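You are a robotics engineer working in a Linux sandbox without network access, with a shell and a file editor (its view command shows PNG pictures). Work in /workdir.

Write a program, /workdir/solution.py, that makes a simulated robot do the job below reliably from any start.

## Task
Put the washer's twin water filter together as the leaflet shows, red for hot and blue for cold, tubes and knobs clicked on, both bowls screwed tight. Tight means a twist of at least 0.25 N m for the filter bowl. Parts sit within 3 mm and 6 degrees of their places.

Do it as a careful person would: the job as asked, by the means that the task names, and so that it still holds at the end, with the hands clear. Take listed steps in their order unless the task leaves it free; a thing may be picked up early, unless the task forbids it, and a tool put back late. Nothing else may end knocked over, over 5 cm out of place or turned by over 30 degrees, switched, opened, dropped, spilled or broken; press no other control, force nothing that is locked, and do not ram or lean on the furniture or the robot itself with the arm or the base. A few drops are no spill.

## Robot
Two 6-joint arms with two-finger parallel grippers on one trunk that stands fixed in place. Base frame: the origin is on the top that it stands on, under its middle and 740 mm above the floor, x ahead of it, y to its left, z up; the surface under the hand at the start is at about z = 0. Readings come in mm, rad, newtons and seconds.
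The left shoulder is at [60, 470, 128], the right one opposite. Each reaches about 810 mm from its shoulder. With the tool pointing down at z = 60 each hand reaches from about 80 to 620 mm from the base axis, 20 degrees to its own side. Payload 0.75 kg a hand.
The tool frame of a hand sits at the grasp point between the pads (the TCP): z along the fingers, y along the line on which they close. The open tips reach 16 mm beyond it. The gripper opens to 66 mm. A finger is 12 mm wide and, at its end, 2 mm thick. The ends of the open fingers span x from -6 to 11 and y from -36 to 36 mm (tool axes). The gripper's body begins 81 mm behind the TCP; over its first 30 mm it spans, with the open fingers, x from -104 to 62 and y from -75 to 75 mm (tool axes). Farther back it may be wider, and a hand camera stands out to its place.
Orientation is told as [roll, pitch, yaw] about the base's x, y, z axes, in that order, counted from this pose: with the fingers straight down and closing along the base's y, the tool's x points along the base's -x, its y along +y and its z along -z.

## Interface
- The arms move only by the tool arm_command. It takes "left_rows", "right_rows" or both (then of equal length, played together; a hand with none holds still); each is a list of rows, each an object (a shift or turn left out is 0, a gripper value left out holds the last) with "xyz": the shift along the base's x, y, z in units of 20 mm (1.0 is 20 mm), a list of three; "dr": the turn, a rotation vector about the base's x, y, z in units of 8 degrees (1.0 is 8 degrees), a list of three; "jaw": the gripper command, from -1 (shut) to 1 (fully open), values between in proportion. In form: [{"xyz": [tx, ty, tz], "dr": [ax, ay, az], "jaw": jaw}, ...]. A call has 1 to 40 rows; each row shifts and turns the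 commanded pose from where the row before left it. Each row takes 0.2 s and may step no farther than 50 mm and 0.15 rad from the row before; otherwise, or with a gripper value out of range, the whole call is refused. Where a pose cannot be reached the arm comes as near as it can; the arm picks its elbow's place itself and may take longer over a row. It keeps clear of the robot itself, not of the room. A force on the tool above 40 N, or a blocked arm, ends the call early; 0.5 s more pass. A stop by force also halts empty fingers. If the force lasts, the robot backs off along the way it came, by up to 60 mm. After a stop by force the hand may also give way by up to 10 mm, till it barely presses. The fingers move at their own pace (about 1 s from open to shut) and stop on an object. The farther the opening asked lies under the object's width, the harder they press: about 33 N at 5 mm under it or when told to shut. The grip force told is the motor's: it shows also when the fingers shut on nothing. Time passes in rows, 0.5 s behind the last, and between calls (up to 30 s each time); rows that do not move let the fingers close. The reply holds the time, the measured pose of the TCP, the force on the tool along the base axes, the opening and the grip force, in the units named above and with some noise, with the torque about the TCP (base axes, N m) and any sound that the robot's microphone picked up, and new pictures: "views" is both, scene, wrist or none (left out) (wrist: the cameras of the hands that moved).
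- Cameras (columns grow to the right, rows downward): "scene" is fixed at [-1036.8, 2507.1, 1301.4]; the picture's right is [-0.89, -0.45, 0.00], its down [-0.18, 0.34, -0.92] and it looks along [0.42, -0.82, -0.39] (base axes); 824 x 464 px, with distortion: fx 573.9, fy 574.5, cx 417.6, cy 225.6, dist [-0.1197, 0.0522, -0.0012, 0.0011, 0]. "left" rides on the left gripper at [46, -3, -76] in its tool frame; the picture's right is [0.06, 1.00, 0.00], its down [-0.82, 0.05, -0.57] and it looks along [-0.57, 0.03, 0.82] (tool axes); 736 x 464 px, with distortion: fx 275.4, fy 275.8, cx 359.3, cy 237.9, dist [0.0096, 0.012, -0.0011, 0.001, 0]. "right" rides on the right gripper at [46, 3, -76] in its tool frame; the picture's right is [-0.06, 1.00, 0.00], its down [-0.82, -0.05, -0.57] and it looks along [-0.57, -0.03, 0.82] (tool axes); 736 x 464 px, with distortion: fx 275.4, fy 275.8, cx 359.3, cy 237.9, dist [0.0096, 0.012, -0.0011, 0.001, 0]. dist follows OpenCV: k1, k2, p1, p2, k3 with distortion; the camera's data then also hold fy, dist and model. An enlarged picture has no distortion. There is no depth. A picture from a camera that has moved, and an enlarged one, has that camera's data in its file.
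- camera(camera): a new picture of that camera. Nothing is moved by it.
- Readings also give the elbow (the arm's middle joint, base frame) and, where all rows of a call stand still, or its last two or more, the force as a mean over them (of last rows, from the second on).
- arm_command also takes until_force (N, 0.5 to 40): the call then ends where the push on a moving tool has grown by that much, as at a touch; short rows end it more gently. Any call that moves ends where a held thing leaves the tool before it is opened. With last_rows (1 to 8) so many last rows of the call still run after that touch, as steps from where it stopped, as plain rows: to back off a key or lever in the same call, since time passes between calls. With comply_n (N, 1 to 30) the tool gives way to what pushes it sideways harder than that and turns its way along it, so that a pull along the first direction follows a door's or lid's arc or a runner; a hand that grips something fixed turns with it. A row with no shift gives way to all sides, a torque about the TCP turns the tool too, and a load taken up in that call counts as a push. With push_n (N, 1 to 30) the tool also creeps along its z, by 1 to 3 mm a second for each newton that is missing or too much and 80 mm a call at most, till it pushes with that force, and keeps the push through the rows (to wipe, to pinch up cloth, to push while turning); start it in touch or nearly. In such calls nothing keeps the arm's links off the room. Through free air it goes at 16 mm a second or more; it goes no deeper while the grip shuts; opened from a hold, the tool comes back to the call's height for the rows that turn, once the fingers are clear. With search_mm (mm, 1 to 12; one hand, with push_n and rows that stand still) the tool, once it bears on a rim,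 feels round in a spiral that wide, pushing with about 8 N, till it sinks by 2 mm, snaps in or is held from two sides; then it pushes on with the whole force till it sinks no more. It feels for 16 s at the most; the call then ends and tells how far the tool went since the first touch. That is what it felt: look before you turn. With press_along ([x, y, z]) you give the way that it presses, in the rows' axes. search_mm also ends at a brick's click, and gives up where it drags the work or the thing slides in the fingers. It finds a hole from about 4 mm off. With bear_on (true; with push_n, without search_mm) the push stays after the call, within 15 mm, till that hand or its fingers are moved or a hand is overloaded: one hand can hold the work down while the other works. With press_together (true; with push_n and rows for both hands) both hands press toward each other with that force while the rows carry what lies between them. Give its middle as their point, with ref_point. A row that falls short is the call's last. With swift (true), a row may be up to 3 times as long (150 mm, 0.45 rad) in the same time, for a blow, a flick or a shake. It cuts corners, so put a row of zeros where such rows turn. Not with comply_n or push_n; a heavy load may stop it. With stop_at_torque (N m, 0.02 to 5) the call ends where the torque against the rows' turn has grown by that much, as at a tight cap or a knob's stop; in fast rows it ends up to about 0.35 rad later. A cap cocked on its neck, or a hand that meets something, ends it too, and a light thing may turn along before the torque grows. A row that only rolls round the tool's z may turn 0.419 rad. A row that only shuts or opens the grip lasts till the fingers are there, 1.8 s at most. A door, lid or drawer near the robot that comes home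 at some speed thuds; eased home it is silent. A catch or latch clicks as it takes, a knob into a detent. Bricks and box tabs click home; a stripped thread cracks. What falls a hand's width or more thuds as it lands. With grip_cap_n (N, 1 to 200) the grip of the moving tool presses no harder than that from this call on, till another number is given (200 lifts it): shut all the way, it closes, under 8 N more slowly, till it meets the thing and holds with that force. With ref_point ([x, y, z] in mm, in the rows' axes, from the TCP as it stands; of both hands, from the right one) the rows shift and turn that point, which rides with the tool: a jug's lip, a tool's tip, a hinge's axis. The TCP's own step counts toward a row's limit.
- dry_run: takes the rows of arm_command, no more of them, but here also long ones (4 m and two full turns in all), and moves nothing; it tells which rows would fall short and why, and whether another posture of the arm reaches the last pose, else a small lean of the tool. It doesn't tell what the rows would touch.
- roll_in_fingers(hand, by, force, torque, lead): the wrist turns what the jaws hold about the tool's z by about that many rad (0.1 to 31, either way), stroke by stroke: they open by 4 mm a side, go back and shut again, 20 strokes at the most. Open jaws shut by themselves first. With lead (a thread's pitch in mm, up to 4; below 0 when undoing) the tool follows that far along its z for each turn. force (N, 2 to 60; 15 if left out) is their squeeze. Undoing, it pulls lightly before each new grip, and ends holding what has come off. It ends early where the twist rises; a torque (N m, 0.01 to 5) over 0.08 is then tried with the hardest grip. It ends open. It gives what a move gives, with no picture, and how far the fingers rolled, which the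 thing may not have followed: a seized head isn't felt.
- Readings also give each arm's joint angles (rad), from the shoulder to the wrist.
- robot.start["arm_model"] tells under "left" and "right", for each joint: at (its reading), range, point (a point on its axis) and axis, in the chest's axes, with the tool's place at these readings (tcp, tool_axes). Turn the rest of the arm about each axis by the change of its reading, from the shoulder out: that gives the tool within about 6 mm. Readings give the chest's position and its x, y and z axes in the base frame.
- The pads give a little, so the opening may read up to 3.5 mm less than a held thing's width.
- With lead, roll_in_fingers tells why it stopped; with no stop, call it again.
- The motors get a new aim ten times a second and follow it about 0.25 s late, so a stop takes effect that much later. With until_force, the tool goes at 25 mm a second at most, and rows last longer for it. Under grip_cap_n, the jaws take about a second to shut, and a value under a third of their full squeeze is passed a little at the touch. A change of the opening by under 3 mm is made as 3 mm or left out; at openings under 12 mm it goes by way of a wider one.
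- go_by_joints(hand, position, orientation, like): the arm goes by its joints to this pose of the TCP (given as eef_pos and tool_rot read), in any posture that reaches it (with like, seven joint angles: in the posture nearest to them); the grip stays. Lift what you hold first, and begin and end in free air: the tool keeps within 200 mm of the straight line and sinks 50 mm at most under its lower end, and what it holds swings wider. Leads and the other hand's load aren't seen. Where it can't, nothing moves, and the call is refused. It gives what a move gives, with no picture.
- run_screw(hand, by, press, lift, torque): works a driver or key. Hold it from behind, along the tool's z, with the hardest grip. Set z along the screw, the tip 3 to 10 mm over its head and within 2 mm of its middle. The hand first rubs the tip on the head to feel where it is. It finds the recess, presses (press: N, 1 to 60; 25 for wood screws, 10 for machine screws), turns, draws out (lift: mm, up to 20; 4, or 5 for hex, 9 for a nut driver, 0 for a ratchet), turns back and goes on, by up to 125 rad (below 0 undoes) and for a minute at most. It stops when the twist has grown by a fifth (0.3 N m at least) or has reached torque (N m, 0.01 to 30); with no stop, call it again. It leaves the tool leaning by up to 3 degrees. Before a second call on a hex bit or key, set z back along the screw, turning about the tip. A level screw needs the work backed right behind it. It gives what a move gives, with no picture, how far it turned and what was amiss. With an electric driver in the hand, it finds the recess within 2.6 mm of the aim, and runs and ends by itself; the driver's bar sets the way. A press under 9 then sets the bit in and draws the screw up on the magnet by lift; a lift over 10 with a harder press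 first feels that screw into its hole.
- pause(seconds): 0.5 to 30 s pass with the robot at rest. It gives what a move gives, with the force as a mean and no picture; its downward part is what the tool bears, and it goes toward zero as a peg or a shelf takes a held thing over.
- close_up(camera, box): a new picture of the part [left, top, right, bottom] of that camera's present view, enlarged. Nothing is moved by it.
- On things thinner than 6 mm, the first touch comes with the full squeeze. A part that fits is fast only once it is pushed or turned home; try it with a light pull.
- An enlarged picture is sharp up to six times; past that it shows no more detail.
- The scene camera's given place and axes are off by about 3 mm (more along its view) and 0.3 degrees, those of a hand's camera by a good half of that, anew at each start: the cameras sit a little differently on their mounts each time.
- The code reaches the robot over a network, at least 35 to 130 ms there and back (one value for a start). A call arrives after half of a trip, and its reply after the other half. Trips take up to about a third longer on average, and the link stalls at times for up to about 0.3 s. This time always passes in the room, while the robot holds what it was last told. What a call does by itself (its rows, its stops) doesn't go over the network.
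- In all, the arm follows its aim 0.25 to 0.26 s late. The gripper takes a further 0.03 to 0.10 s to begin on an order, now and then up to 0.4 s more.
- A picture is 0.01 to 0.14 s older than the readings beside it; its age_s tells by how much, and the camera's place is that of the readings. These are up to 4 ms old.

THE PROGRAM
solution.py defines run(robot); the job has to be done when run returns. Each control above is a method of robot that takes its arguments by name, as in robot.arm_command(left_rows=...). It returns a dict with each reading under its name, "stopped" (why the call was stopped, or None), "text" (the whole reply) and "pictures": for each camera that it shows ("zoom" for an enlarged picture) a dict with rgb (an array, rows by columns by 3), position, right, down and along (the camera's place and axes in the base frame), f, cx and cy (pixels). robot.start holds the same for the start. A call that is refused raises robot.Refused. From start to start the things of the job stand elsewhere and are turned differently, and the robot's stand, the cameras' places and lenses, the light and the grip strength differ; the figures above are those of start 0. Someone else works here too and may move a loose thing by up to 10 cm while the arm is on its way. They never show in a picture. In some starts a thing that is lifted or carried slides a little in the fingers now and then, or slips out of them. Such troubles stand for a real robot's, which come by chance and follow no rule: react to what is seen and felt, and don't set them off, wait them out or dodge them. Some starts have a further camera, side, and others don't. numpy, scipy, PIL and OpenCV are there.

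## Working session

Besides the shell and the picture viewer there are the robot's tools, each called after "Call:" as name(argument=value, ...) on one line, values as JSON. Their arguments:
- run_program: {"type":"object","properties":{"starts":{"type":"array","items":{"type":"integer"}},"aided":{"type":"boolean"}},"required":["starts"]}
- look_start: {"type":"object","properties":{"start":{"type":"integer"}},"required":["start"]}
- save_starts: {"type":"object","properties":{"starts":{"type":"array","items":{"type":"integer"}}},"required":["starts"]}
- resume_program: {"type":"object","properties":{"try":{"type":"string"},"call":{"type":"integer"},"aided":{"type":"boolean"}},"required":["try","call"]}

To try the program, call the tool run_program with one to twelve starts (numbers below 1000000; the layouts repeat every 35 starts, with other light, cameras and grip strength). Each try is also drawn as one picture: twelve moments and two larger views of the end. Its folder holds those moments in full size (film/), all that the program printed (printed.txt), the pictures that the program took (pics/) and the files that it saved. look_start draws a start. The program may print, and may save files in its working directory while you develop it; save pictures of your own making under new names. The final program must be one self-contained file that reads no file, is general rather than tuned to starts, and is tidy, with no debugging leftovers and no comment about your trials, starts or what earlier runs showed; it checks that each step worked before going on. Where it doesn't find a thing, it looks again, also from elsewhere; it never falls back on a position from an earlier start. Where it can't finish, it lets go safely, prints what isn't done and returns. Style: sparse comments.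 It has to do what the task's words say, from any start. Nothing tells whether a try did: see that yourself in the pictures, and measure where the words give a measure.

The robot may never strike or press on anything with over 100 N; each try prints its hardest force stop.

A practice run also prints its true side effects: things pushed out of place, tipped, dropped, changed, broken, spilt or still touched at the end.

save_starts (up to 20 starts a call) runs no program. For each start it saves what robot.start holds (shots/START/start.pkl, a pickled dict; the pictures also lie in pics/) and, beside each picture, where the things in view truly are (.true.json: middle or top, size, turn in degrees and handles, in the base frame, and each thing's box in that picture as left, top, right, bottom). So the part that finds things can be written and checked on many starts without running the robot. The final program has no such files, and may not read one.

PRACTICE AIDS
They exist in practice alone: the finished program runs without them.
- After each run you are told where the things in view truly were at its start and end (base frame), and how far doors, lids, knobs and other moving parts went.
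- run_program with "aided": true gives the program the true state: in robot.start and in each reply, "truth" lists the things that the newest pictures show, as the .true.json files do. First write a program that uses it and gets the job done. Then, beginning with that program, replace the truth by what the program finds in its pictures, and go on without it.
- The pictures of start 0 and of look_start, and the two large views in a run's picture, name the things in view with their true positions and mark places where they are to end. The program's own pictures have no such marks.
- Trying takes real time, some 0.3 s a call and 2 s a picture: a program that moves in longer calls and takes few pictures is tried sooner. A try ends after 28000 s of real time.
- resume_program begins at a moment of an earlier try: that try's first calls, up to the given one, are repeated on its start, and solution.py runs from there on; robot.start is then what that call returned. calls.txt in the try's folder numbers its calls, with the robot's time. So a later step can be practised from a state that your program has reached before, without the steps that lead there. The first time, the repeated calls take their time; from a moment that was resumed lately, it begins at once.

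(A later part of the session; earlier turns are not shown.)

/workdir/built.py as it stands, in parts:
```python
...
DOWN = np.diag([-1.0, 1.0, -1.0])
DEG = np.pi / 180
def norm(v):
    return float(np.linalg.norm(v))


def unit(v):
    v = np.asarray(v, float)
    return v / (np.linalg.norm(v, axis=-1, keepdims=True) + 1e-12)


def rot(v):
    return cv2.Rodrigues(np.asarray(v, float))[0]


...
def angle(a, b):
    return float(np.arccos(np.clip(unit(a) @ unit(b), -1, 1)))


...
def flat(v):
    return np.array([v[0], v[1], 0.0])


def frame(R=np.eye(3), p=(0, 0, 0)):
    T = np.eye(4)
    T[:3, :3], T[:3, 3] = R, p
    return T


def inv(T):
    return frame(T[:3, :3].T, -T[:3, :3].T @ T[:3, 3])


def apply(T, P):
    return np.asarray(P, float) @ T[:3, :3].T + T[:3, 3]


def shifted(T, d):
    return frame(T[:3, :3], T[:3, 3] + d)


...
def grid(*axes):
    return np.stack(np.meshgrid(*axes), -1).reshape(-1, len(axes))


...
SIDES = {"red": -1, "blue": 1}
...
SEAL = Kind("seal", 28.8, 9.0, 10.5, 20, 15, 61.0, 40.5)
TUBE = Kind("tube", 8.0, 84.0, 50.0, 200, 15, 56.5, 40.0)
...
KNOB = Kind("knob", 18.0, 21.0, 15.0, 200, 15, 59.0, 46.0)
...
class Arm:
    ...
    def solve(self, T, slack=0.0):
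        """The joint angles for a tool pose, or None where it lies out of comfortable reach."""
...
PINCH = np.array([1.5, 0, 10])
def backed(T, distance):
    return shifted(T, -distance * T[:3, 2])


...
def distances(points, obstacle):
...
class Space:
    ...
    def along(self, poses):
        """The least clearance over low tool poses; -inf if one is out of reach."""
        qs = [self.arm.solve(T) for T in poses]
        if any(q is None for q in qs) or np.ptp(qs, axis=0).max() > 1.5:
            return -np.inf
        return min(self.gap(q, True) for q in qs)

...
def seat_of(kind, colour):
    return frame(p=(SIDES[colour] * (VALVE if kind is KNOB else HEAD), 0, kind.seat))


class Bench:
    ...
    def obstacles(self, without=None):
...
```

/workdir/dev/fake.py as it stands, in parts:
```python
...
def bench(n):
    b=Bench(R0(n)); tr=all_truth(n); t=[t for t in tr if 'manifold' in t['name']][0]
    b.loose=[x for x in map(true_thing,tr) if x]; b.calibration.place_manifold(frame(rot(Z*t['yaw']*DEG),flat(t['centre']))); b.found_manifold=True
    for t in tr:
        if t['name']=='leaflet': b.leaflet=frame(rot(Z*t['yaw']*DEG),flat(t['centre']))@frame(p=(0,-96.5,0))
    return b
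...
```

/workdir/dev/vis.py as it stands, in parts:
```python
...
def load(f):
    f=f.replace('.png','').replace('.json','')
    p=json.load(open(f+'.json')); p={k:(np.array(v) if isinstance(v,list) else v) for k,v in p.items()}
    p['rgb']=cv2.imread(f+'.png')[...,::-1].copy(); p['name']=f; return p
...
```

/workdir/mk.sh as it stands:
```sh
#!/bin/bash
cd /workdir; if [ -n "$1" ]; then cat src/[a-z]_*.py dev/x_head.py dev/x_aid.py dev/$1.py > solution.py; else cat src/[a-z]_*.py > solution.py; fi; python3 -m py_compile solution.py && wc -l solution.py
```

```bash
cd /workdir; cat src/g_bench.py src/h_plan.py; cat dev/x_head.py dev/x_aid.py dev/e7.py dev/fake.py
```

```text
def seat_of(kind, colour):
    return frame(p=(SIDES[colour] * (VALVE if kind is KNOB else HEAD), 0, kind.seat))


class Bench:
    """What stands on the table, and the two hands that look at it and move over it."""

    def __init__(self, robot):
        self.robot, self.calibration = robot, Calibration()
        self.hands = [Hand(robot, name, k, self.calibration) for k, name in enumerate(("left", "right"))]
        self.loose, self.fitted, self.leaflet, self.found_manifold = [], [], None, False

    @property
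    def manifold(self):
        return self.calibration.manifold()

    def other(self, hand):
        return self.hands[1 - hand.index]

    def fitted_solids(self):
        return [moved(self.manifold @ seat_of(kind, colour), Solid(0 * Z, Z, kind.radius, kind.length))
                for kind, colour in self.fitted]

    def obstacles(self, without=None):
        found = TRUNK + [solid for hand in self.hands for solid in arm_base(hand.arm)]
        found += [thing.solid for thing in self.loose if thing is not without]
        if self.found_manifold:
            found += [moved(self.manifold, solid) for solid in BRASS_SOLIDS] + self.fitted_solids()
            found += [Box(self.manifold, np.array([160, 60, 10]))]
            found += [moved(self.manifold, Solid(s * VALVE * X, Z, 4, STEM_TOP)) for s in (-1, 1)]
        if self.leaflet is not None:
            found += [Box(self.leaflet @ frame(rot(-X * LEAN)) @ frame(p=(0, 40, 153)), np.array([212, 42, 155]))]
        return found

    def space(self, hand, without=None):
        return Space(hand.arm, self.obstacles(without), 66)

    def travel(self, hand, goal):
        q, other, load = hand.arm.solve(goal, 0.05), self.other(hand), hand.load
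        space = Space(hand.arm, self.obstacles() + arm_links(other.arm, other.q), hand.opening,
                      None if load is None else apply(load.pose, load.skin()))
        path = None if q is None else space.route(hand.q, q, 45 if load is None else 36)
        if path is None:
            raise Trouble("no free way")
        stopped = hand.follow(path)["stopped"]
        if stopped:
            raise Trouble(stopped)

    def park(self, hand):
        goal = frame(DOWN, hand.arm.shoulder + [240, 0, 170])
        if norm(hand.pose[:3, 3] - goal[:3, 3]) > 30:
            self.travel(hand, goal)


# `grip` is the tool's pose in the part's frame, `place` the part's pose on the table or None for its seat.
Plan = namedtuple("Plan", "cost hand thing grip place")
SPINS = [frame(rot(Z * a)) for a in np.arange(24) * 15 * DEG]
UPSET = frame(rot(Y * np.pi))


def strain(arm, T, room):
    """What speaks against a tool pose: little room, a leaning tool, joints near their limits."""
    q = arm.solve(T)
    margin = np.minimum(q - arm.LOW, arm.HIGH - q)
    return (max(22 - room, 0) ** 2 / 12 + 12 * angle(T[:3, 2], -Z) ** 2 + 25 * abs(T[2, 1]) + abs(q[5])
            + 30 * np.maximum(0.3 - margin, 0).sum())


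def workable(T):
    return T[2, 2] < -0.45 and abs(T[2, 1]) < 0.52


class Planner:
    """Chooses a hand and a grip that bring a part to its seat, or else to a handier place on the table."""

    def __init__(self, bench):
        self.bench = bench

    @staticmethod
    def ways_to_hold(kind):
        """Tool poses in the part's frame, all but for a turn about its axis, with the tool's tilt in degrees."""
        for tilt in range(-180, 180, 15):
            sideways = 30 < abs(tilt) < 150
            if kind is SEAL:
                pinches = [(0, side * 26.6, kind.grip - abs(tilt) / 30) for side in (-1, 1) if abs(tilt) <= 30]
            elif sideways:
                pinches = [(0, 0, 14)] if kind is KNOB else [(0, 0, share * kind.length) for share in (0.5, 0.68)]
            else:
                pinches = [(0, 0, kind.grip if abs(tilt) < 90 else max(kind.length - kind.grip, 12))]
            for pinch in pinches:
                depth = 3.5 if sideways and kind is TUBE else 0
                yield tilt, frame(rot(Y * tilt * DEG) @ DOWN, pinch) @ frame(p=-PINCH - depth * Z)

    def grips(self, hand, thing):
        """For each way to hold the thing that the hand can take: cost, tilt and the grip."""
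        space, found = self.bench.space(hand, thing), []
        up = Z @ thing.pose[:3, :3]
        level = frame(rot(Z * np.arctan2(up[1], up[0])))
        for tilt, hold in self.ways_to_hold(thing.kind):
            options = []
            for grip in (level @ spin @ hold for spin in SPINS):
                T = thing.pose @ grip
                room = space.along([T, backed(T, 35), backed(T, 75), shifted(T, 45 * Z)]) if workable(T) else 0
                if room > 3:
                    options.append((strain(hand.arm, T, room), tilt, grip))
            found += sorted(options, key=lambda option: option[0])[:1]
        return sorted(found, key=lambda option: option[0])

    def at_seat(self, hand, kind, colour, grip, without=None):
        """The cost and the part's pose on the manifold, turned the best way, for fitting it with that grip."""
        space, best = self.bench.space(hand, without), (np.inf, None)
        low = kind.entry - 3 - kind.seat if kind is SEAL else 0
        for seat in (seat_of(kind, colour) @ spin for spin in SPINS):
            T = self.bench.manifold @ seat @ grip
            room = space.along([shifted(T, Z * (low + 8)), shifted(T, Z * (kind.entry + 8 - kind.seat))])
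            if room > 2:
                inward = (seat @ grip)[:3, 0] @ unit([SIDES[colour] * (2 if kind is KNOB else 1), -1, 0])
                best = min(best, (strain(hand.arm, T, room + 8) - 8 * inward, seat), key=lambda option: option[0])
        return best

    def at_spot(self, hand, thing, grip, place):
        """The same for setting the part down on the table in that pose, or turned about the vertical."""
        space, best = self.bench.space(hand, thing), (np.inf, None)
        spot = frame(p=apply(place, Z * thing.kind.length / 2))
        for pose in (spot @ spin @ inv(spot) @ place for spin in SPINS):
            T = pose @ grip
            room = space.along([T, shifted(T, 45 * Z), backed(T, 75)]) if workable(T) else 0
            if room > 5:
                # A lying part is best taken up again with its top towards a hand that leans to the side.
                aim = abs(unit(flat(spot[:3, 3] - hand.arm.shoulder)) @ pose[:3, 2])
                best = min(best, (strain(hand.arm, T, room) + 10 * aim, pose), key=lambda option: option[0])
        return best

    def spots(self, thing, hands):
        """Free places on the table within easy reach of these hands, the best first."""
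        points = grid(np.arange(20.0, 500, 20), np.arange(-400.0, 401, 20), [12.0])
        room = np.min([distances(points, obstacle) for obstacle in self.bench.obstacles(thing)], 0) - thing.kind.radius
        cost = np.maximum(80 - room, 0) ** 2 / 60 + np.where(room < 16, np.inf, 0)
        cost += np.linalg.norm(points - thing.centre, axis=1) / 40
        for hand in hands:
            reach = np.linalg.norm((points - hand.arm.shoulder)[:, :2], axis=1)
            cost += (np.maximum(reach - 450, 0) / 18) ** 2 + (np.maximum(300 - reach, 0) / 18) ** 2
        chosen = []
        for k in np.argsort(cost)[:400]:
            if cost[k] < np.inf and all(norm(flat(points[k]) - other) > 35 for _, other in chosen):
                chosen.append((cost[k], flat(points[k])))
        return chosen[:6]

    def plan(self, thing, colour):
        kind, hands = thing.kind, self.bench.hands
        seat = (self.bench.manifold @ seat_of(kind, colour))[:3, 3]
        fitter = min(hands, key=lambda hand: norm(seat - hand.arm.shoulder))
        grips = {hand: self.grips(hand, thing) for hand in hands}
        plans = [Plan(cost + abs(tilt) + self.at_seat(hand, kind, colour, grip, thing)[0], hand, thing, grip, None)
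                 for hand in hands for cost, tilt, grip in grips[hand] if abs(tilt) <= kind.lean]
        upright, lying = frame(), frame(rot(Y * np.pi / 2), (-kind.length / 2, 0, kind.radius))
        for extra, stance in ((45, upright), (120, lying)):
            for hand in hands:
                if min((plan.cost for plan in plans), default=np.inf) < extra or (kind is SEAL and stance is lying):
                    continue
                spots = self.spots(thing, {hand, fitter})
                for cost, _, grip in grips[hand]:
                    for far, spot in spots:
                        if cost + far + extra < min((plan.cost for plan in plans), default=np.inf):
                            more, place = self.at_spot(hand, thing, grip, shifted(self.rolled(stance, grip), spot))
                            plans.append(Plan(cost + far + extra + more, hand, thing, grip, place))
        return min((plan for plan in plans if plan.cost < np.inf), key=lambda plan: plan.cost, default=None)

    @staticmethod
    def rolled(stance, grip):
        """The stance, turned about the part's axis so that the fingers close level and come from above."""
        level = frame(rot(Z * np.arctan2(grip[0, 1], grip[1, 1])))
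        return min((stance @ spin @ level for spin in SPINS[::12]), key=lambda pose: (pose @ grip)[2, 2])


import pickle,sys
np.set_printoptions(precision=2,suppress=True,linewidth=220)
class Log:
    def __init__(s,robot):
        s.r=robot; s.log=[]; s.start=robot.start; s.Refused=robot.Refused; s.truth={}; s.add('start',{},robot.start); s.last=robot.start
    def add(s,n,a,r):
        d={k:v for k,v in r.items() if k!='pictures'}
        d['pictures']={c:{k:v for k,v in p.items() if k!='rgb'} for c,p in r.get('pictures',{}).items()}
        s.log.append((n,a,d))
    def save(s): pickle.dump(s.log,open('log.pkl','wb'))
    def __getattr__(s,n):
        def f(**a):
            r=getattr(s.r,n)(**a); s.add(n,a,r)
            if 'left_eef_pos' in r: s.last=r
            return r
        return f
def upright(p,yaw=0,pitch=0): return frame(rot(Z*yaw*DEG)@rot(Y*pitch*DEG)@DOWN,p)
KINDS={'seal':SEAL,'tube':TUBE,'cartridge':CARTRIDGE,'bowl':BOWL,'knob':KNOB,'block':BLOCK}
def true_thing(t):
    k=KINDS.get(t['name'].split()[-1]); c=t['name'].split()[0]
    if k is None: return None
    R=rot(Z*t['yaw']*DEG)@rot(X*t['tilt']*DEG)
    return Thing(k,c if c in PAINTS else None,frame(R,np.array(t['centre'])-R[:,2]*k.length/2-Z*(.5 if k in(SEAL,KNOB) else 0)))
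def all_truth(start):
    T={}
    for f in sorted(__import__('glob').glob(f'/workdir/shots/{start%35}/pics/*.true.json')):
        for t in __import__('json').load(open(f))['things']: T[t['name'],tuple(t['centre'])]=t
    return list(T.values())
def aided_setup(b):
    rb=b.robot; tr=rb.start['truth']; t=[t for t in tr if 'manifold' in t['name']][0]
    b.loose=[x for x in map(true_thing,tr) if x]
    b.calibration.place_manifold(frame(rot(Z*t['yaw']*DEG),flat(t['centre']))); b.calibration.cover[24:,24:]=np.diag([.5,.5,.005])**2; b.found_manifold=True
    for t in tr:
        if t['name']=='leaflet': b.leaflet=frame(rot(Z*t['yaw']*DEG),flat(t['centre']))@frame(p=(0,-96.5,0))
    for h in b.hands: b.park(h); h.measure_mount()
    for h in b.hands:
        u=min((-58,58),key=lambda u:norm(apply(b.manifold,[u,0,0])-h.arm.shoulder)); p=apply(b.manifold,[u,0,0])
        for k,(z,a,pt) in enumerate(((200,0,0),(170,-70,0),(170,70,0),(140,0,0))):
            b.travel(h,upright(p+Z*z,a,pt)); shot=h.shoot()
            if k==0:
                sc,M=search_manifold(shot,h.camera); f=shot.align(manifold_outline,inv(h.camera)@M,spread(20,20,20,4,4,4),(12,9,6,4,3,2,2),least=.012)
                b.calibration.observe(h.index,lambda e:h.arm.pose(h.angles+e)@h.mount,f)
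            elif not h.sight_manifold(shot): print('no sight')
        b.park(h)
def say(h,tag,r=None):
    r=r or h.robot.last; n=h.name
    extra=[l for l in r['text'].split('\n') if not l.startswith(('left','right','chest','clock','truth','stops so'))]
    print(tag,'#%d'%(len(h.robot.log)-1),'t%.0f'%r['clock'],'F',r[n+'_force'],'T',r[n+'_wrist_torque'],'w',r[n+'_grip_width'],r[n+'_grasp_force'],extra or '')
def tru(h,name,near):
    ts=[t for t in h.robot.last.get('truth',[]) if name in t['name']]
    if not ts: return None
    t=min(ts,key=lambda t:norm(np.array(t['centre'])-near)); return t['centre'],t['tilt']
def side_look(b,h,p):
    o=b.other(h); d=unit(flat(p-o.arm.shoulder)); yaw=np.arctan2(d[1],d[0])/DEG
    T=upright([0,0,0],yaw,-36); v=T[:3,:3]@[-np.sin(.55),0,np.cos(.55)]; T[:3,3]=p-v*400-T[:3,:3]@[46,0,-76]
    b.travel(o,T); return o
def zoom(h,p,w=70):
    s=h.shoot(); u=s.project(apply(inv(h.camera),p))[0]; u[0]=np.clip(u[0],w,736-w); u[1]=np.clip(u[1],w*.63,464-w*.63)
    h.robot.close_up(camera=h.name,box=[int(u[0]-w),int(u[1]-w*.63),int(u[0]+w),int(u[1]+w*.63)])
def run(robot):
    rb=Log(robot); b=Bench(rb)
    try: go(rb,b)
    finally: rb.save()
def relook(b,h,th):
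    shot=h.shoot(); C=inv(h.camera); c0=th.centre
    fit=shot.lock(th.outline,C@th.pose,th.leeway(th.centre,X,4,4,1.5,1,1),[moved(C,t.solid) for t in b.loose if t is not th and t.kind is not BLOCK])
    if fit.support>.6: th.pose=h.camera@fit.pose
    print('look %.2f'%fit.support,fit.seen,th.centre-c0,end=' ')
def take(b,h,th):
    sp=b.space(h,th); best=None; aside=26.6*(th.kind is SEAL)
    for spin in np.arange(24)*15*DEG:
        T=th.pose@grip_on(th.kind.grip,spin,0,aside); g=sp.along([T,backed(T,40),backed(T,80)])
        if g>5:
            c=min(g,25)-3*abs(h.arm.solve(T)[5])
            if best is None or c>best[0]: best=c,T
    T=best[1]; c0=th.centre; goal=lambda:shifted(T,th.centre-c0)
    b.travel(h,backed(T,80)); relook(b,h,th); h.slide(backed(goal(),30)); relook(b,h,th)
    if aside: h.jaws(26)
    h.slide(backed(goal(),10),10); h.slide(goal(),5)
    print('err',h.pose[:3,3]-goal()[:3,3]); say(h,'grip',h.jaws(0,grip_cap_n=th.kind.squeeze))
    b.loose.remove(th); th.pose=inv(h.pose)@th.pose; h.load=th; c0=th.centre
    h.slide(shifted(h.pose,Z*50),10); h.sight_load(h.shoot()); print('hold %.2f'%h.lfit.support,c0,th.centre,th.axis,tru(h,th.kind.name,h.pose[:3,3]),apply(h.pose,th.centre)); h.robot.close_up(camera=h.name,box=[200,20,520,222])
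def hover(b,h,colour,top):
    th=h.load; k=th.kind; sp=b.space(h); best=None
    level=lambda:frame(turn_onto(th.axis,-Z*np.sign(-th.axis[2]))@np.eye(3))
    def tool(S):
        x=unit(np.cross(Y,th.axis)); F=frame(np.c_[x,np.cross(th.axis,x),th.axis],th.pose[:3,3]); return S@inv(F)
    for spin in np.arange(24)*15*DEG:
        S=seat_of(k,colour)@frame(rot(Z*spin)); T=b.manifold@tool(S); up=k.entry+10-k.seat
        g=sp.along([shifted(T,Z*(18 if k is SEAL else 3)),shifted(T,Z*up)])
        if g>-5:
            c=min(g,10)+5*(tool(S)[0,0]*SIDES[colour] if k is KNOB else -tool(S)[1,0])-abs(h.arm.solve(T)[5])
            if best is None or c>best[0]: best=c,S
    S=best[1]; goal=lambda z:b.manifold@tool(shifted(S,Z*(z-k.seat)))
    err=lambda:(inv(b.manifold)@h.pose@th.pose)[:3,3]-S[:3,3]
    b.travel(h,goal(k.entry+14))
    for i,z in enumerate((top+8,top+2,0,0,0,0)):
        shot=h.shoot(); h.sight_load(shot); ok=h.sight_manifold(shot,[moved(inv(h.mount),th.solid)]); e=err(); print(ok,'%.2f %.2f'%(h.fit.support,h.lfit.support),e,end='; ')
        if i==5 or (i>1 and norm(e[:2])<.5): break
        if z: h.slide(goal(z),5)
        else: h.trim(th.pose[:3,3],-b.manifold[:3,:3]@e)
    print(tru(h,k.name,h.pose[:3,3]),apply(h.pose,th.centre),th.centre)
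    return goal,err
def show(b,h,o):
    d=unit(flat(o.camera[:3,3]-h.pose[:3,3])); yaw=np.arctan2(d[1],d[0])/DEG
    b.travel(h,upright(apply(b.manifold,[0,0,0])+[0,170,220],yaw,-65)); zoom(o,apply(h.pose,h.load.centre),62)
def go(rb,b):
    aided_setup(b); h=b.hands[0]
    colour=min(SIDES,key=lambda c:norm((b.manifold@seat_of(TUBE,c))[:3,3]-h.arm.shoulder))
    near=lambda k:min((t for t in b.loose if t.kind is k),key=lambda t:norm(t.centre-h.arm.shoulder))
    p=apply(b.manifold,[SIDES[colour]*58,0,60]); o=side_look(b,h,p)
    for k in(SEAL,TUBE,KNOB):
        th=near(k); take(b,h,th); p=(b.manifold@seat_of(k,colour))[:3,3]+Z*20
        if k is not SEAL:
            try: show(b,h,o)
            except Trouble as e: print(e)
        goal,err=hover(b,h,colour,{SEAL:61,TUBE:56.5,KNOB:59}[k]); zoom(o,p)
        if k is not SEAL:
            h.slide(shifted(h.pose,-Z*7),2); say(h,'down'); print(err()); zoom(o,p)
            for n in(12,25,30):
                say(h,'push%d'%n,h.command([{'xyz':[0,0,0]}]*10,push_n=n,**({'search_mm':4} if n==12 else {}))); print(err(),rotvec(h.pose[:3,:3]@goal(41)[:3,:3].T)/DEG); h.way[:]=0
        else:
            h.slide(shifted(h.pose,-Z*(err()[2]+41-56)),2); say(h,'down'); print(err())
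        zoom(o,p); h.jaws(14 if k is SEAL else 66); h.load=None; h.slide(shifted(h.pose,Z*60)); h.jaws(66); b.fitted.append((k,colour)); h.shoot(); print('after',tru(h,k.name,p),p); zoom(o,p)
from vis import *
import vis,time
exec(open('/workdir/dev/x_head.py').read()); exec(open('/workdir/dev/x_aid.py').read())
class R0:
    def __init__(s,n): s.start=pickle.load(open(f'/workdir/shots/{n}/start.pkl','rb'))
def bench(n):
    b=Bench(R0(n)); tr=all_truth(n); t=[t for t in tr if 'manifold' in t['name']][0]
    b.loose=[x for x in map(true_thing,tr) if x]; b.calibration.place_manifold(frame(rot(Z*t['yaw']*DEG),flat(t['centre']))); b.found_manifold=True
    for t in tr:
        if t['name']=='leaflet': b.leaflet=frame(rot(Z*t['yaw']*DEG),flat(t['centre']))@frame(p=(0,-96.5,0))
    return b
if __name__=='__main__':
  for n in map(int,sys.argv[1:]):
    b=bench(n); P=Planner(b); t0=time.time(); o=[]
    for k in(SEAL,TUBE,CARTRIDGE,BOWL,KNOB):
        for c in SIDES:
            s=k.name[0]+':'
            for it in range(4):
                ts=[t for t in b.loose if t.kind is k and t.colour in(None,c)]
                if not ts: s+='?'; break
                seat=(b.manifold@seat_of(k,c))[:3,3]; oth=(b.manifold@seat_of(k,'blue'))[:3,3]
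                th=min(ts,key=lambda t:norm(t.centre-seat)-norm(t.centre-oth)); p=P.plan(th,c)
                if p is None: s+='NONE'; break
                s+='%s%d%s(%d)'%(p.hand.name[0].upper(),round(angle(p.grip[:3,2],-Z)/DEG),'' if p.place is None else '>' if p.place[2,2]>.9 else '_',p.cost)
                if p.place is None: b.loose.remove(th); break
                th.pose=p.place
            b.fitted.append((k,c)); o.append(s)
    print(n,' '.join(o),'%.0fs'%(time.time()-t0),flush=True)
```

View /workdir/start0/pics/000_scene.png

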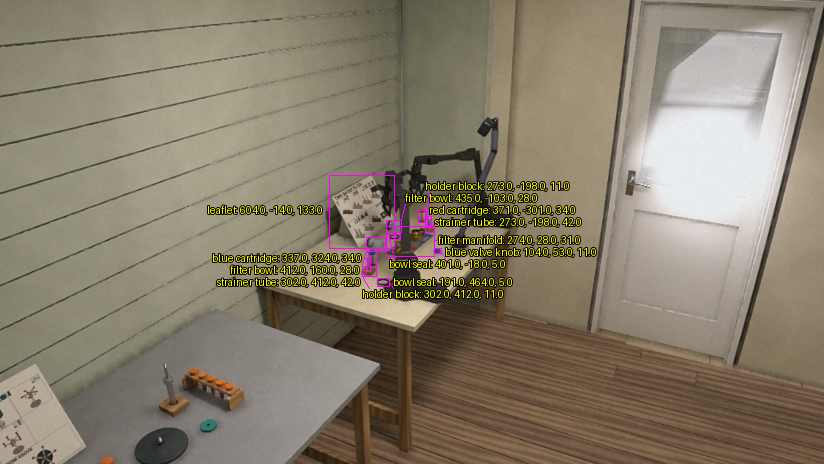

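```bash
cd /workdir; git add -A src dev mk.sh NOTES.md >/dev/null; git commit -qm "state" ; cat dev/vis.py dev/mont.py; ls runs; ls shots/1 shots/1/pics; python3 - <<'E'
import json
for t in json.load(open('/workdir/shots/1/pics/000_scene.true.json'))['things']: print(t)
E
```

```text
import sys,glob,json,pickle,os
sys.path.insert(0,'/workdir/dev')
from mont import mont
_src=''.join(open(f).read() for f in sorted(glob.glob('/workdir/src/[a-z]_*.py')))
exec(compile(_src,'/workdir/built.py','exec'),globals()); open('/workdir/built.py','w').write(_src)
np.set_printoptions(precision=2,suppress=True,linewidth=220)
def load(f):
    f=f.replace('.png','').replace('.json','')
    p=json.load(open(f+'.json')); p={k:(np.array(v) if isinstance(v,list) else v) for k,v in p.items()}
    p['rgb']=cv2.imread(f+'.png')[...,::-1].copy(); p['name']=f; return p
def campose(p): return frame(squared(np.c_[p['right'],p['down'],p['along']]),p['position'])
def toolpose(r,h):
    a=r[h+'_tool_rot']; return frame(rot(Z*a[2])@rot(Y*a[1])@rot(X*a[0])@DOWN,r[h+'_eef_pos'])
def overlay(shot,items,sc=1,mask=True,tone=140):
    im=np.clip(shot.image*np.array([1,.92,.72])*tone,0,255).astype(np.uint8)[...,::-1]
    im=cv2.resize(im,None,fx=sc,fy=sc,interpolation=cv2.INTER_CUBIC)
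    if mask:
        cs,_=cv2.findContours(cv2.resize(shot.free,None,fx=sc,fy=sc,interpolation=cv2.INTER_NEAREST),cv2.RETR_LIST,cv2.CHAIN_APPROX_SIMPLE); cv2.drawContours(im,cs,-1,(255,0,255),1)
    for it in items:
        f,pose=it[:2]; e=shot.edges(f,pose,2,it[2] if len(it)>2 else (),it[3] if len(it)>3 else .02)
        if e is None: continue
        u=shot.project(apply(pose,e[0])); miss=np.abs(((u-e[2])*e[1]).sum(1))
        for p,s,m in zip(u,e[3],miss): cv2.circle(im,tuple(np.round(((p+.5)*sc-.5)*16).astype(int).tolist()),14,(0,255,0) if s>.5 and m<1.2 else (0,0,255),-1,cv2.LINE_AA,4)
    return im
def runshots(d):
    """(hand, reply, picture) for every hand picture of a logged run"""
    L=pickle.load(open(d+'/log.pkl','rb')); files={h:sorted(glob.glob(f'{d}/pics/*_{h}.png')) for h in('left','right')}; k={'left':0,'right':0}; last=None
    for n,a,r in L:
        if 'left_eef_pos' in r: last=r
        for h in r['pictures']:
            if h in k: yield h,last,files[h][k[h]]; k[h]+=1
import sys,cv2,numpy as np
def mont(files,out,cols=3,w=None,labels=None):
    ims=[]
    for i,f in enumerate(files):
        im=cv2.imread(f) if isinstance(f,str) else f
        if im is None: im=np.zeros((100,100,3),np.uint8)
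        if w: im=cv2.resize(im,(w,int(im.shape[0]*w/im.shape[1])),interpolation=cv2.INTER_AREA if w<im.shape[1] else cv2.INTER_CUBIC)
        im=im.copy()
        lab=labels[i] if labels else (f[-40:] if isinstance(f,str) else str(i))
        cv2.putText(im,lab,(3,12),0,0.42,(0,0,0),3);cv2.putText(im,lab,(3,12),0,0.42,(0,255,255),1)
        ims.append(im)
    H=max(i.shape[0] for i in ims);W=max(i.shape[1] for i in ims)
    rows=(len(ims)+cols-1)//cols
    M=np.zeros((rows*H,cols*W,3),np.uint8)
    for k,im in enumerate(ims):
        r,c=divmod(k,cols);M[r*H:r*H+im.shape[0],c*W:c*W+im.shape[1]]=im
    cv2.imwrite(out,M)
if __name__=='__main__':
    mont(sys.argv[4:],sys.argv[1],int(sys.argv[2]),int(sys.argv[3]) or None)
003_start1
004_start6
005_start4
006_start4
007_start1
007_start14
007_start20
007_start3
008_start1
008_start14
008_start20
009_start1
010_start1
011_start1
012_start1
013_start1
shots/1:
pics
start.pkl

shots/1/pics:
000_left.json
000_left.png
000_left.true.json
000_right.json
000_right.png
000_right.true.json
000_scene.json
000_scene.png
000_scene.true.json
000_side.json
000_side.png
000_side.true.json
{'name': 'filter manifold', 'centre': [239.0, 25.0, 31.0], 'size': [320.0, 120.0, 61.0], 'yaw': -88.0, 'tilt': 0, 'foot_top_z': [0.0, 61.0], 'box': [374, 186, 498, 296]}
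{'name': 'bowl seal', 'centre': [205.0, 392.0, 5.0], 'size': [58.0, 57.0, 9.0], 'yaw': -7.0, 'tilt': 0, 'foot_top_z': [0.0, 9.0], 'box': [535, 338, 568, 368]}
{'name': 'red cartridge', 'centre': [254.0, -238.0, 34.0], 'size': [38.0, 38.0, 68.0], 'yaw': -44.0, 'tilt': 0, 'foot_top_z': [0.0, 68.0], 'box': [364, 151, 372, 181]}
{'name': 'bowl seal', 'centre': [517.0, -305.0, 5.0], 'size': [58.0, 57.0, 9.0], 'yaw': 154.0, 'tilt': 0, 'foot_top_z': [0.0, 9.0], 'box': [254, 185, 279, 203]}
{'name': 'blue cartridge', 'centre': [384.0, 197.0, 34.0], 'size': [38.0, 38.0, 68.0], 'yaw': -4.0, 'tilt': 0, 'foot_top_z': [0.0, 68.0], 'box': [405, 291, 425, 328]}
{'name': 'strainer tube', 'centre': [261.0, 280.0, 42.0], 'size': [16.0, 16.0, 84.0], 'yaw': -57.0, 'tilt': 0, 'foot_top_z': [0.0, 84.0], 'box': [487, 296, 500, 321]}
{'name': 'filter bowl', 'centre': [416.0, 361.0, 28.0], 'size': [57.0, 55.0, 91.0], 'yaw': -149.0, 'tilt': 90, 'foot_top_z': [0.0, 55.0], 'box': [416, 361, 477, 413]}
{'name': 'red valve knob', 'centre': [407.0, 254.0, 11.0], 'size': [36.0, 36.0, 21.0], 'yaw': 82.0, 'tilt': 0, 'foot_top_z': [0.0, 21.0], 'box': [410, 333, 429, 353]}
{'name': 'strainer tube', 'centre': [426.0, -184.0, 42.0], 'size': [16.0, 16.0, 84.0], 'yaw': -122.0, 'tilt': 0, 'foot_top_z': [0.0, 84.0], 'box': [311, 183, 322, 208]}
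{'name': 'filter bowl', 'centre': [454.0, -47.0, 28.0], 'size': [57.0, 55.0, 91.0], 'yaw': -120.0, 'tilt': 90, 'foot_top_z': [0.0, 55.0], 'box': [306, 231, 352, 258]}
{'name': 'blue valve knob', 'centre': [390.0, -294.0, 11.0], 'size': [36.0, 36.0, 21.0], 'yaw': 115.0, 'tilt': 0, 'foot_top_z': [0.0, 21.0], 'box': [308, 171, 323, 184]}
{'name': 'holder block', 'centre': [426.0, -184.0, 11.0], 'size': [52.0, 52.0, 22.0], 'yaw': -122.0, 'tilt': 0, 'foot_top_z': [0.0, 22.0], 'box': [305, 198, 331, 219]}
{'name': 'holder block', 'centre': [261.0, 280.0, 11.0], 'size': [52.0, 52.0, 22.0], 'yaw': -57.0, 'tilt': 0, 'foot_top_z': [0.0, 22.0], 'box': [474, 303, 510, 339]}
{'name': 'leaflet', 'centre': [640.0, 34.0, 133.0], 'size': [420.0, 193.0, 265.0], 'yaw': -92.0, 'tilt': 0, 'foot_top_z': [0.0, 265.0], 'box': [172, 157, 348, 429]}bash: git: command not found
bash: git: command not found
```

```bash
cd /workdir; mkdir -p backup; cp -r src backup/src_0700; python3 dev/mont.py /tmp/m.png 2 736 shots/1/pics/000_left.png shots/1/pics/000_right.png shots/7/pics/000_left.png shots/7/pics/000_right.png shots/22/pics/000_left.png shots/22/pics/000_right.png
```

```text
(no output)
```

View /tmp/m.png

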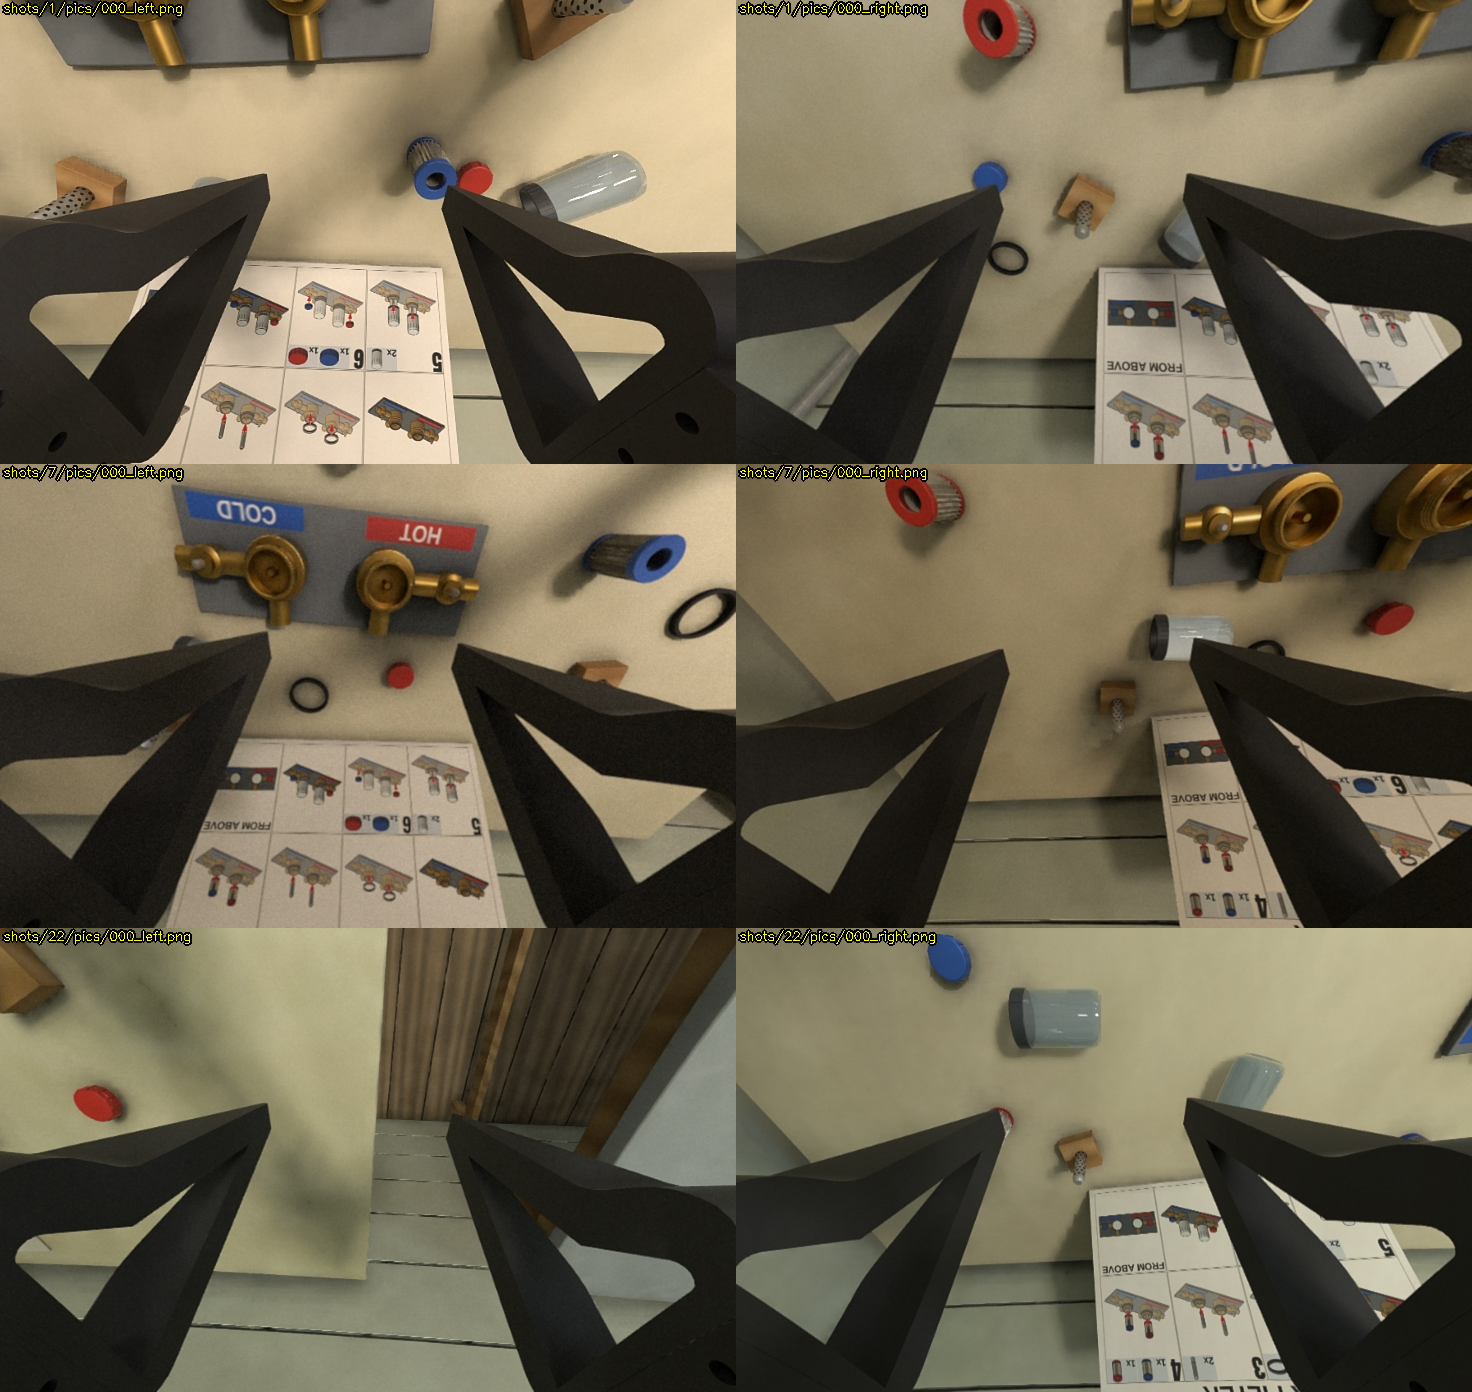

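```bash
cd /workdir; cat > src/h_plan.py <<'E'


# `grip` is the tool's pose in the part's frame, `place` the part's pose on the table or None for its seat.
Plan = namedtuple("Plan", "cost hand thing grip place")
SPINS = [frame(rot(Z * a)) for a in np.arange(24) * 15 * DEG]


def strain(arm, T):
    """What speaks against a tool pose: a leaning tool, joints near their limits."""
    q = arm.solve(T) if T[2, 2] < -0.45 and abs(T[2, 1]) < 0.52 else None
    if q is None:
        return np.inf
    margin = np.minimum(q - arm.LOW, arm.HIGH - q)
    return 12 * angle(T[:3, 2], -Z) ** 2 + 25 * abs(T[2, 1]) + abs(q[5]) + 30 * np.maximum(0.3 - margin, 0).sum()


def easiest(space, options, poses_of, least, ample=22):
    """The cost and the choice among options (extra cost, tool pose, choice) that leave the least room or more."""
    best = np.inf, None
    ranked = [(extra + strain(space.arm, T), T, choice) for extra, T, choice in options]
    for cost, T, choice in sorted(ranked, key=lambda option: option[0]):
        if cost >= best[0]:
            break
        room = space.along(poses_of(T))
        cost += max(ample - room, 0) ** 2 / 12
        if room > least and cost < best[0]:
            best = cost, choice
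    return best


def approach(T):
    return [T, backed(T, 35), backed(T, 75), shifted(T, 45 * Z)]


class Planner:
    """Chooses a hand and a grip that bring a part to its seat, or else to a handier place on the table."""

    def __init__(self, bench):
        self.bench = bench

    @staticmethod
    def ways_to_hold(kind):
        """Tool poses in the part's frame, all but for a turn about its axis, with the tool's tilt in degrees."""
        for tilt in range(-180, 180, 15):
            sideways = 30 < abs(tilt) < 150
            if kind is SEAL:
                pinches = [(0, side * 26.6, kind.grip - abs(tilt) / 30) for side in (-1, 1) if abs(tilt) <= 30]
            elif sideways:
                pinches = [(0, 0, 14)] if kind is KNOB else [(0, 0, share * kind.length) for share in (0.5, 0.68)]
            else:
                pinches = [(0, 0, kind.grip if abs(tilt) < 90 else max(kind.length - kind.grip, 12))]
            for pinch in pinches:
                depth = 3.5 if sideways and kind is TUBE else 0
                yield tilt, frame(rot(Y * tilt * DEG) @ DOWN, pinch) @ frame(p=-PINCH - depth * Z)

    def grips(self, hand, thing):
        """For each way to hold the thing that the hand can take: cost, tilt and the grip."""
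        space, found = self.bench.space(hand, thing), []
        up = Z @ thing.pose[:3, :3]
        level = frame(rot(Z * np.arctan2(up[1], up[0])))
        for tilt, hold in self.ways_to_hold(thing.kind):
            grips = [level @ spin @ hold for spin in SPINS]
            cost, grip = easiest(space, [(0, thing.pose @ grip, grip) for grip in grips], approach, 3)
            if grip is not None:
                found.append((cost, tilt, grip))
        return sorted(found, key=lambda option: option[0])

    def at_seat(self, hand, kind, colour, grip, without=None):
        """The cost and the part's pose on the manifold, turned the best way, for fitting it with that grip."""
        low = kind.entry - 3 - kind.seat if kind is SEAL else 0
        outside = unit([SIDES[colour] * (2 if kind is KNOB else 1), -1, 0])
        options = [(-8 * (seat @ grip)[:3, 0] @ outside, self.bench.manifold @ seat @ grip, seat)
                   for seat in (seat_of(kind, colour) @ spin for spin in SPINS)]
        return easiest(self.bench.space(hand, without), options,
                       lambda T: [shifted(T, Z * (low + 8)), shifted(T, Z * (kind.entry + 8 - kind.seat))], 2, 14)

    def at_spot(self, hand, thing, grip, place):
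        """The same for setting the part down on the table in that pose, or turned about the vertical."""
        spot = frame(p=apply(place, Z * thing.kind.length / 2))
        reach = unit(flat(spot[:3, 3] - hand.arm.shoulder))
        # A lying part is best taken up again with its axis across the line from the shoulder.
        options = [(10 * abs(reach @ pose[:3, 2]), pose @ grip, pose)
                   for pose in (spot @ spin @ inv(spot) @ place for spin in SPINS)]
        return easiest(self.bench.space(hand, thing), options, approach, 5)

    def spots(self, thing, hands):
        """Free places on the table within easy reach of these hands, the best first."""
        points = grid(np.arange(20.0, 500, 20), np.arange(-400.0, 401, 20), [12.0])
        room = np.min([distances(points, obstacle) for obstacle in self.bench.obstacles(thing)], 0) - thing.kind.radius
        cost = np.maximum(80 - room, 0) ** 2 / 60 + np.where(room < 16, np.inf, 0)
        cost += np.linalg.norm(points - thing.centre, axis=1) / 40
        for hand in hands:
            reach = np.linalg.norm((points - hand.arm.shoulder)[:, :2], axis=1)
            cost += (np.maximum(reach - 450, 0) / 18) ** 2 + (np.maximum(300 - reach, 0) / 18) ** 2
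        chosen = []
        for k in np.argsort(cost)[:400]:
            if cost[k] < np.inf and all(norm(flat(points[k]) - other) > 35 for _, other in chosen):
                chosen.append((cost[k], flat(points[k])))
        return chosen[:6]

    def plan(self, thing, colour):
        kind, hands = thing.kind, self.bench.hands
        seat = (self.bench.manifold @ seat_of(kind, colour))[:3, 3]
        fitter = min(hands, key=lambda hand: norm(seat - hand.arm.shoulder))
        grips = {hand: self.grips(hand, thing) for hand in hands}
        plans = [Plan(cost + abs(tilt) + self.at_seat(hand, kind, colour, grip, thing)[0], hand, thing, grip, None)
                 for hand in hands for cost, tilt, grip in grips[hand] if abs(tilt) <= kind.lean]
        upright, lying = frame(), frame(rot(Y * np.pi / 2), (-kind.length / 2, 0, kind.radius))
        for extra, stance in ((45, upright), (120, lying)):
            for hand in hands:
                if min((plan.cost for plan in plans), default=np.inf) < extra or (kind is SEAL and stance is lying):
                    continue
                spots = self.spots(thing, {hand, fitter})
                for cost, _, grip in grips[hand]:
                    for far, spot in spots:
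                        if cost + far + extra < min((plan.cost for plan in plans), default=np.inf):
                            more, place = self.at_spot(hand, thing, grip, shifted(self.rolled(stance, grip), spot))
                            plans.append(Plan(cost + far + extra + more, hand, thing, grip, place))
        return min((plan for plan in plans if plan.cost < np.inf), key=lambda plan: plan.cost, default=None)

    @staticmethod
    def rolled(stance, grip):
        """The stance, turned about the part's axis so that the fingers close level and come from above."""
        level = frame(rot(Z * np.arctan2(grip[0, 1], grip[1, 1])))
        return min((stance @ spin @ level for spin in SPINS[::12]), key=lambda pose: (pose @ grip)[2, 2])
E
cd dev; (python3 fake.py $(seq 0 2 34) > /tmp/f0.txt 2>&1 &) ; python3 fake.py $(seq 1 2 33) > /tmp/f1.txt 2>&1; sleep 8; cat /tmp/f0.txt /tmp/f1.txt | sort -n
```

```text
0 s:L15(28) s:R0(0) t:L0(-7) t:R0(-7) c:R30(31) c:L15(10) b:L60>(94)L0(-7) b:R60>(81)R0(-7) k:? k:R0(2) 10s
1 s:L0(-3) s:R0(-5) t:L0(-7) t:R0(-7) c:R15(12) c:L15(10) b:L45>(63)L0(-7) b:R60>(72)R0(-7) k:L0(-6) k:R0(-6) 10s
2 s:L0(-5) s:R0(-5) t:L0(-7) t:R0(-7) c:R15(19) c:L15(10) b:L60>(71)L0(-7) b:R45>(62)R0(-7) k:L0(11) k:R0(-6) 11s
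3 s:R0(-4) s:? t:R0(-6) t:L0(-6) c:R0(-6) c:L0(-6) b:R90_(136)R45>(63)R0(-6) b:L45>(67)L0(-6) k:L15>(77)R0(0) k:R15>(82)L0(0) 18s
4 s:L0(-5) s:R0(-5) t:L0(-7) t:R0(-7) c:R30(32) c:L15(11) b:L90_(139)L60>(72)L0(-7) b:R60>(77)R0(-7) k:L0(-6) k:R0(-6) 13s
5 s:L0(-5) s:R0(-4) t:L0(-7) t:R0(-6) c:R15(11) c:L0(-6) b:L60>(78)L0(-7) b:R60>(65)R0(-6) k:L0(-5) k:R0(-6) 9s
6 s:R0(-4) s:L0(-4) t:R0(-6) t:L0(-6) c:R0(-6) c:L0(-6) b:R45>(65)R0(-6) b:L45>(78)L0(-6) k:L0>(62)R0(-5) k:R0>(66)L0(-4) 13s
7 s:L0(-5) s:L15(16) t:L0(-7) t:R0(-7) c:R30(32) c:L15(10) b:L60>(72)L0(-7) b:L45>(99)R0(-7) k:L0(-5) k:R0(-6) 12s
8 s:L0(-4) s:R0(-5) t:L0(-7) t:R0(-7) c:R15(11) c:R15(9) b:R60>(84)L0(-7) b:R60>(67)R0(-7) k:L0(-6) k:R0(-6) 13s
9 s:L0(-5) s:R0(-5) t:L0(-7) t:R15(9) c:L0(-7) c:L0(-6) b:L45>(65)L0(-7) b:R45>(83)L0(-6) k:L15(20) k:R0(-6) 10s
10 s:L0(-4) s:R0(-5) t:L0(-6) t:R0(-7) c:R0(-6) c:L15(19) b:L0(-6) b:R105_(124)R45>(63)R0(-7) k:L0(-5) k:R0(-5) 8s
11 s:L0(-5) s:R0(-5) t:L0(-6) t:R0(-7) c:R0(-5) c:L15(11) b:L105_(128)L45>(64)L0(-7) b:R60>(80)R0(-7) k:L0(-7) k:R0(-4) 12s
12 s:L0(-5) s:R0(-4) t:L0(-7) t:R0(-7) c:R15(11) c:L0(-6) b:L45>(67)L0(-7) b:R60>(77)R0(-7) k:L0(-5) k:R0(9) 9s
13 s:R0(-3) s:? t:L0(-7) t:R0(-7) c:L15(9) c:L15(17) b:L45>(77)L0(-7) b:R60>(93)R0(-7) k:? k:R0(-6) 9s
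14 s:L0(-4) s:R0(-3) t:L0(-6) t:R0(-7) c:R15(13) c:L15(11) b:L60>(64)L0(-6) b:R60>(69)R0(-7) k:L0(-6) k:R0(-6) 8s
15 s:L0(-5) s:R0(-2) t:L0(-7) t:R0(-5) c:R15(11) c:L15(11) b:L60>(67)L0(-7) b:R60>(70)R0(-7) k:L0(-5) k:R0(-6) 8s
16 s:L0(-4) s:R0(-2) t:L0(-7) t:R0(-7) c:R15(11) c:L30(31) b:R90_(143)R60>(126)L0(-7) b:R60>(82)R0(-7) k:L0(-6) k:R0(-6) 13s
17 s:L0(-5) s:R0(-5) t:L0(-7) t:R0(-7) c:R30(32) c:L0(-5) b:L90_(124)L60>(67)L0(-7) b:R60>(70)R0(-7) k:L0(-6) k:R0(-6) 8s
18 s:L0(-5) s:R15(14) t:R0(-5) t:? c:L0(-7) c:L30(31) b:R60>(104)R60>(77)R0(-5) b:R0(-7) k:L0(-6) k:? 10s
19 s:L0(-5) s:R0(-5) t:L0(-7) t:R0(-7) c:R0(-5) c:L30(33) b:L60>(99)L0(-7) b:R60>(67)R0(-7) k:L0(-6) k:R0(-6) 10s
20 s:L0(-2) s:L0(-4) t:R0(-7) t:L0(-6) c:R0(-7) c:L0(-6) b:L45>(126)R0(-5) b:L60>(64)L0(-6) k:L15>(97)R0(4) k:R0>(108)L0(7) 15s
21 s:L0(-2) s:? t:R0(-6) t:L0(-7) c:R0(-6) c:L0(-7) b:R45>(63)R0(-6) b:L60>(72)L0(-7) k:L0>(123)R0(-4) k:R0(-2) 10s
22 s:R0>(60)L0(-3) s:L0(0) t:R0>(61)L0(-5) t:L0(-4) c:R30(31) c:L0(-2) b:R45>(77)L0(-5) b:R45>(76)L0(-4) k:L0(-5) k:R0>(63)L0(-3) 11s
23 s:R15(17) s:? t:L0(-7) t:R0(-7) c:L0(-7) c:L30(32) b:L60>(99)L0(-7) b:R45>(70)R0(-7) k:L0(-5) k:R0(-6) 7s
24 s:L0(-4) s:R0(-5) t:L0(-7) t:R0(-7) c:R0(-5) c:R15(9) b:R45>(67)R0(-5) b:R60>(93)R0(-7) k:? k:? 7s
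25 s:L0(-5) s:? t:L0(-7) t:R0(-7) c:R30(40) c:L0(-6) b:L90_(125)L45>(65)L0(-7) b:R60>(99)L0(-6) k:L0(-6) k:R0(-5) 10s
26 s:L0(-2) s:R0(-5) t:L0(-7) t:R0(-7) c:R15(12) c:L15(11) b:L45>(63)L0(-6) b:R60>(71)R0(-7) k:L0(-4) k:R0(-5) 9s
27 s:R0(-1) s:L15(14) t:R0(-5) t:L15(10) c:R0(-5) c:R15(12) b:R60>(76)R0(-5) b:R60>(76)R0(-4) k:L15>(74)R0(-1) k:R0(-4) 10s
28 s:L0(-3) s:L0(-4) t:R0(-6) t:L0(-6) c:R0(-6) c:L0(-6) b:L45>(142)R0(-6) b:L60>(76)L0(-6) k:L0(8) k:L15(9) 9s
29 s:R0(-4) s:? t:R0(-7) t:L0(-6) c:R15(10) c:L0(-6) b:L45>(81)L0(-3) b:L60>(71)L0(-5) k:? k:R0>(58)L0(-4) 8s
30 s:L0(-4) s:R0(-3) t:L0(-6) t:R0(-5) c:R15(11) c:L0(-7) b:L90_(126)L60>(66)L0(-6) b:R60>(141)R0(-5) k:L0(-4) k:R0(-5) 10s
31 s:R0(-4) s:L0(-4) t:R0(-6) t:L0(-6) c:R0(-7) c:L15(10) b:L60>(65)L0(-5) b:L45>(65)L0(-6) k:L0(7) k:R0>(80)L0(-6) 10s
33 s:L0(-3) s:? t:R0(-6) t:L0(-6) c:R0(-6) c:L0(-6) b:L60>(105)L105_(135)L45>(62)L0(-5) b:L0(-6) k:L0(16) k:R0>(81)L0(-2) 11s
```

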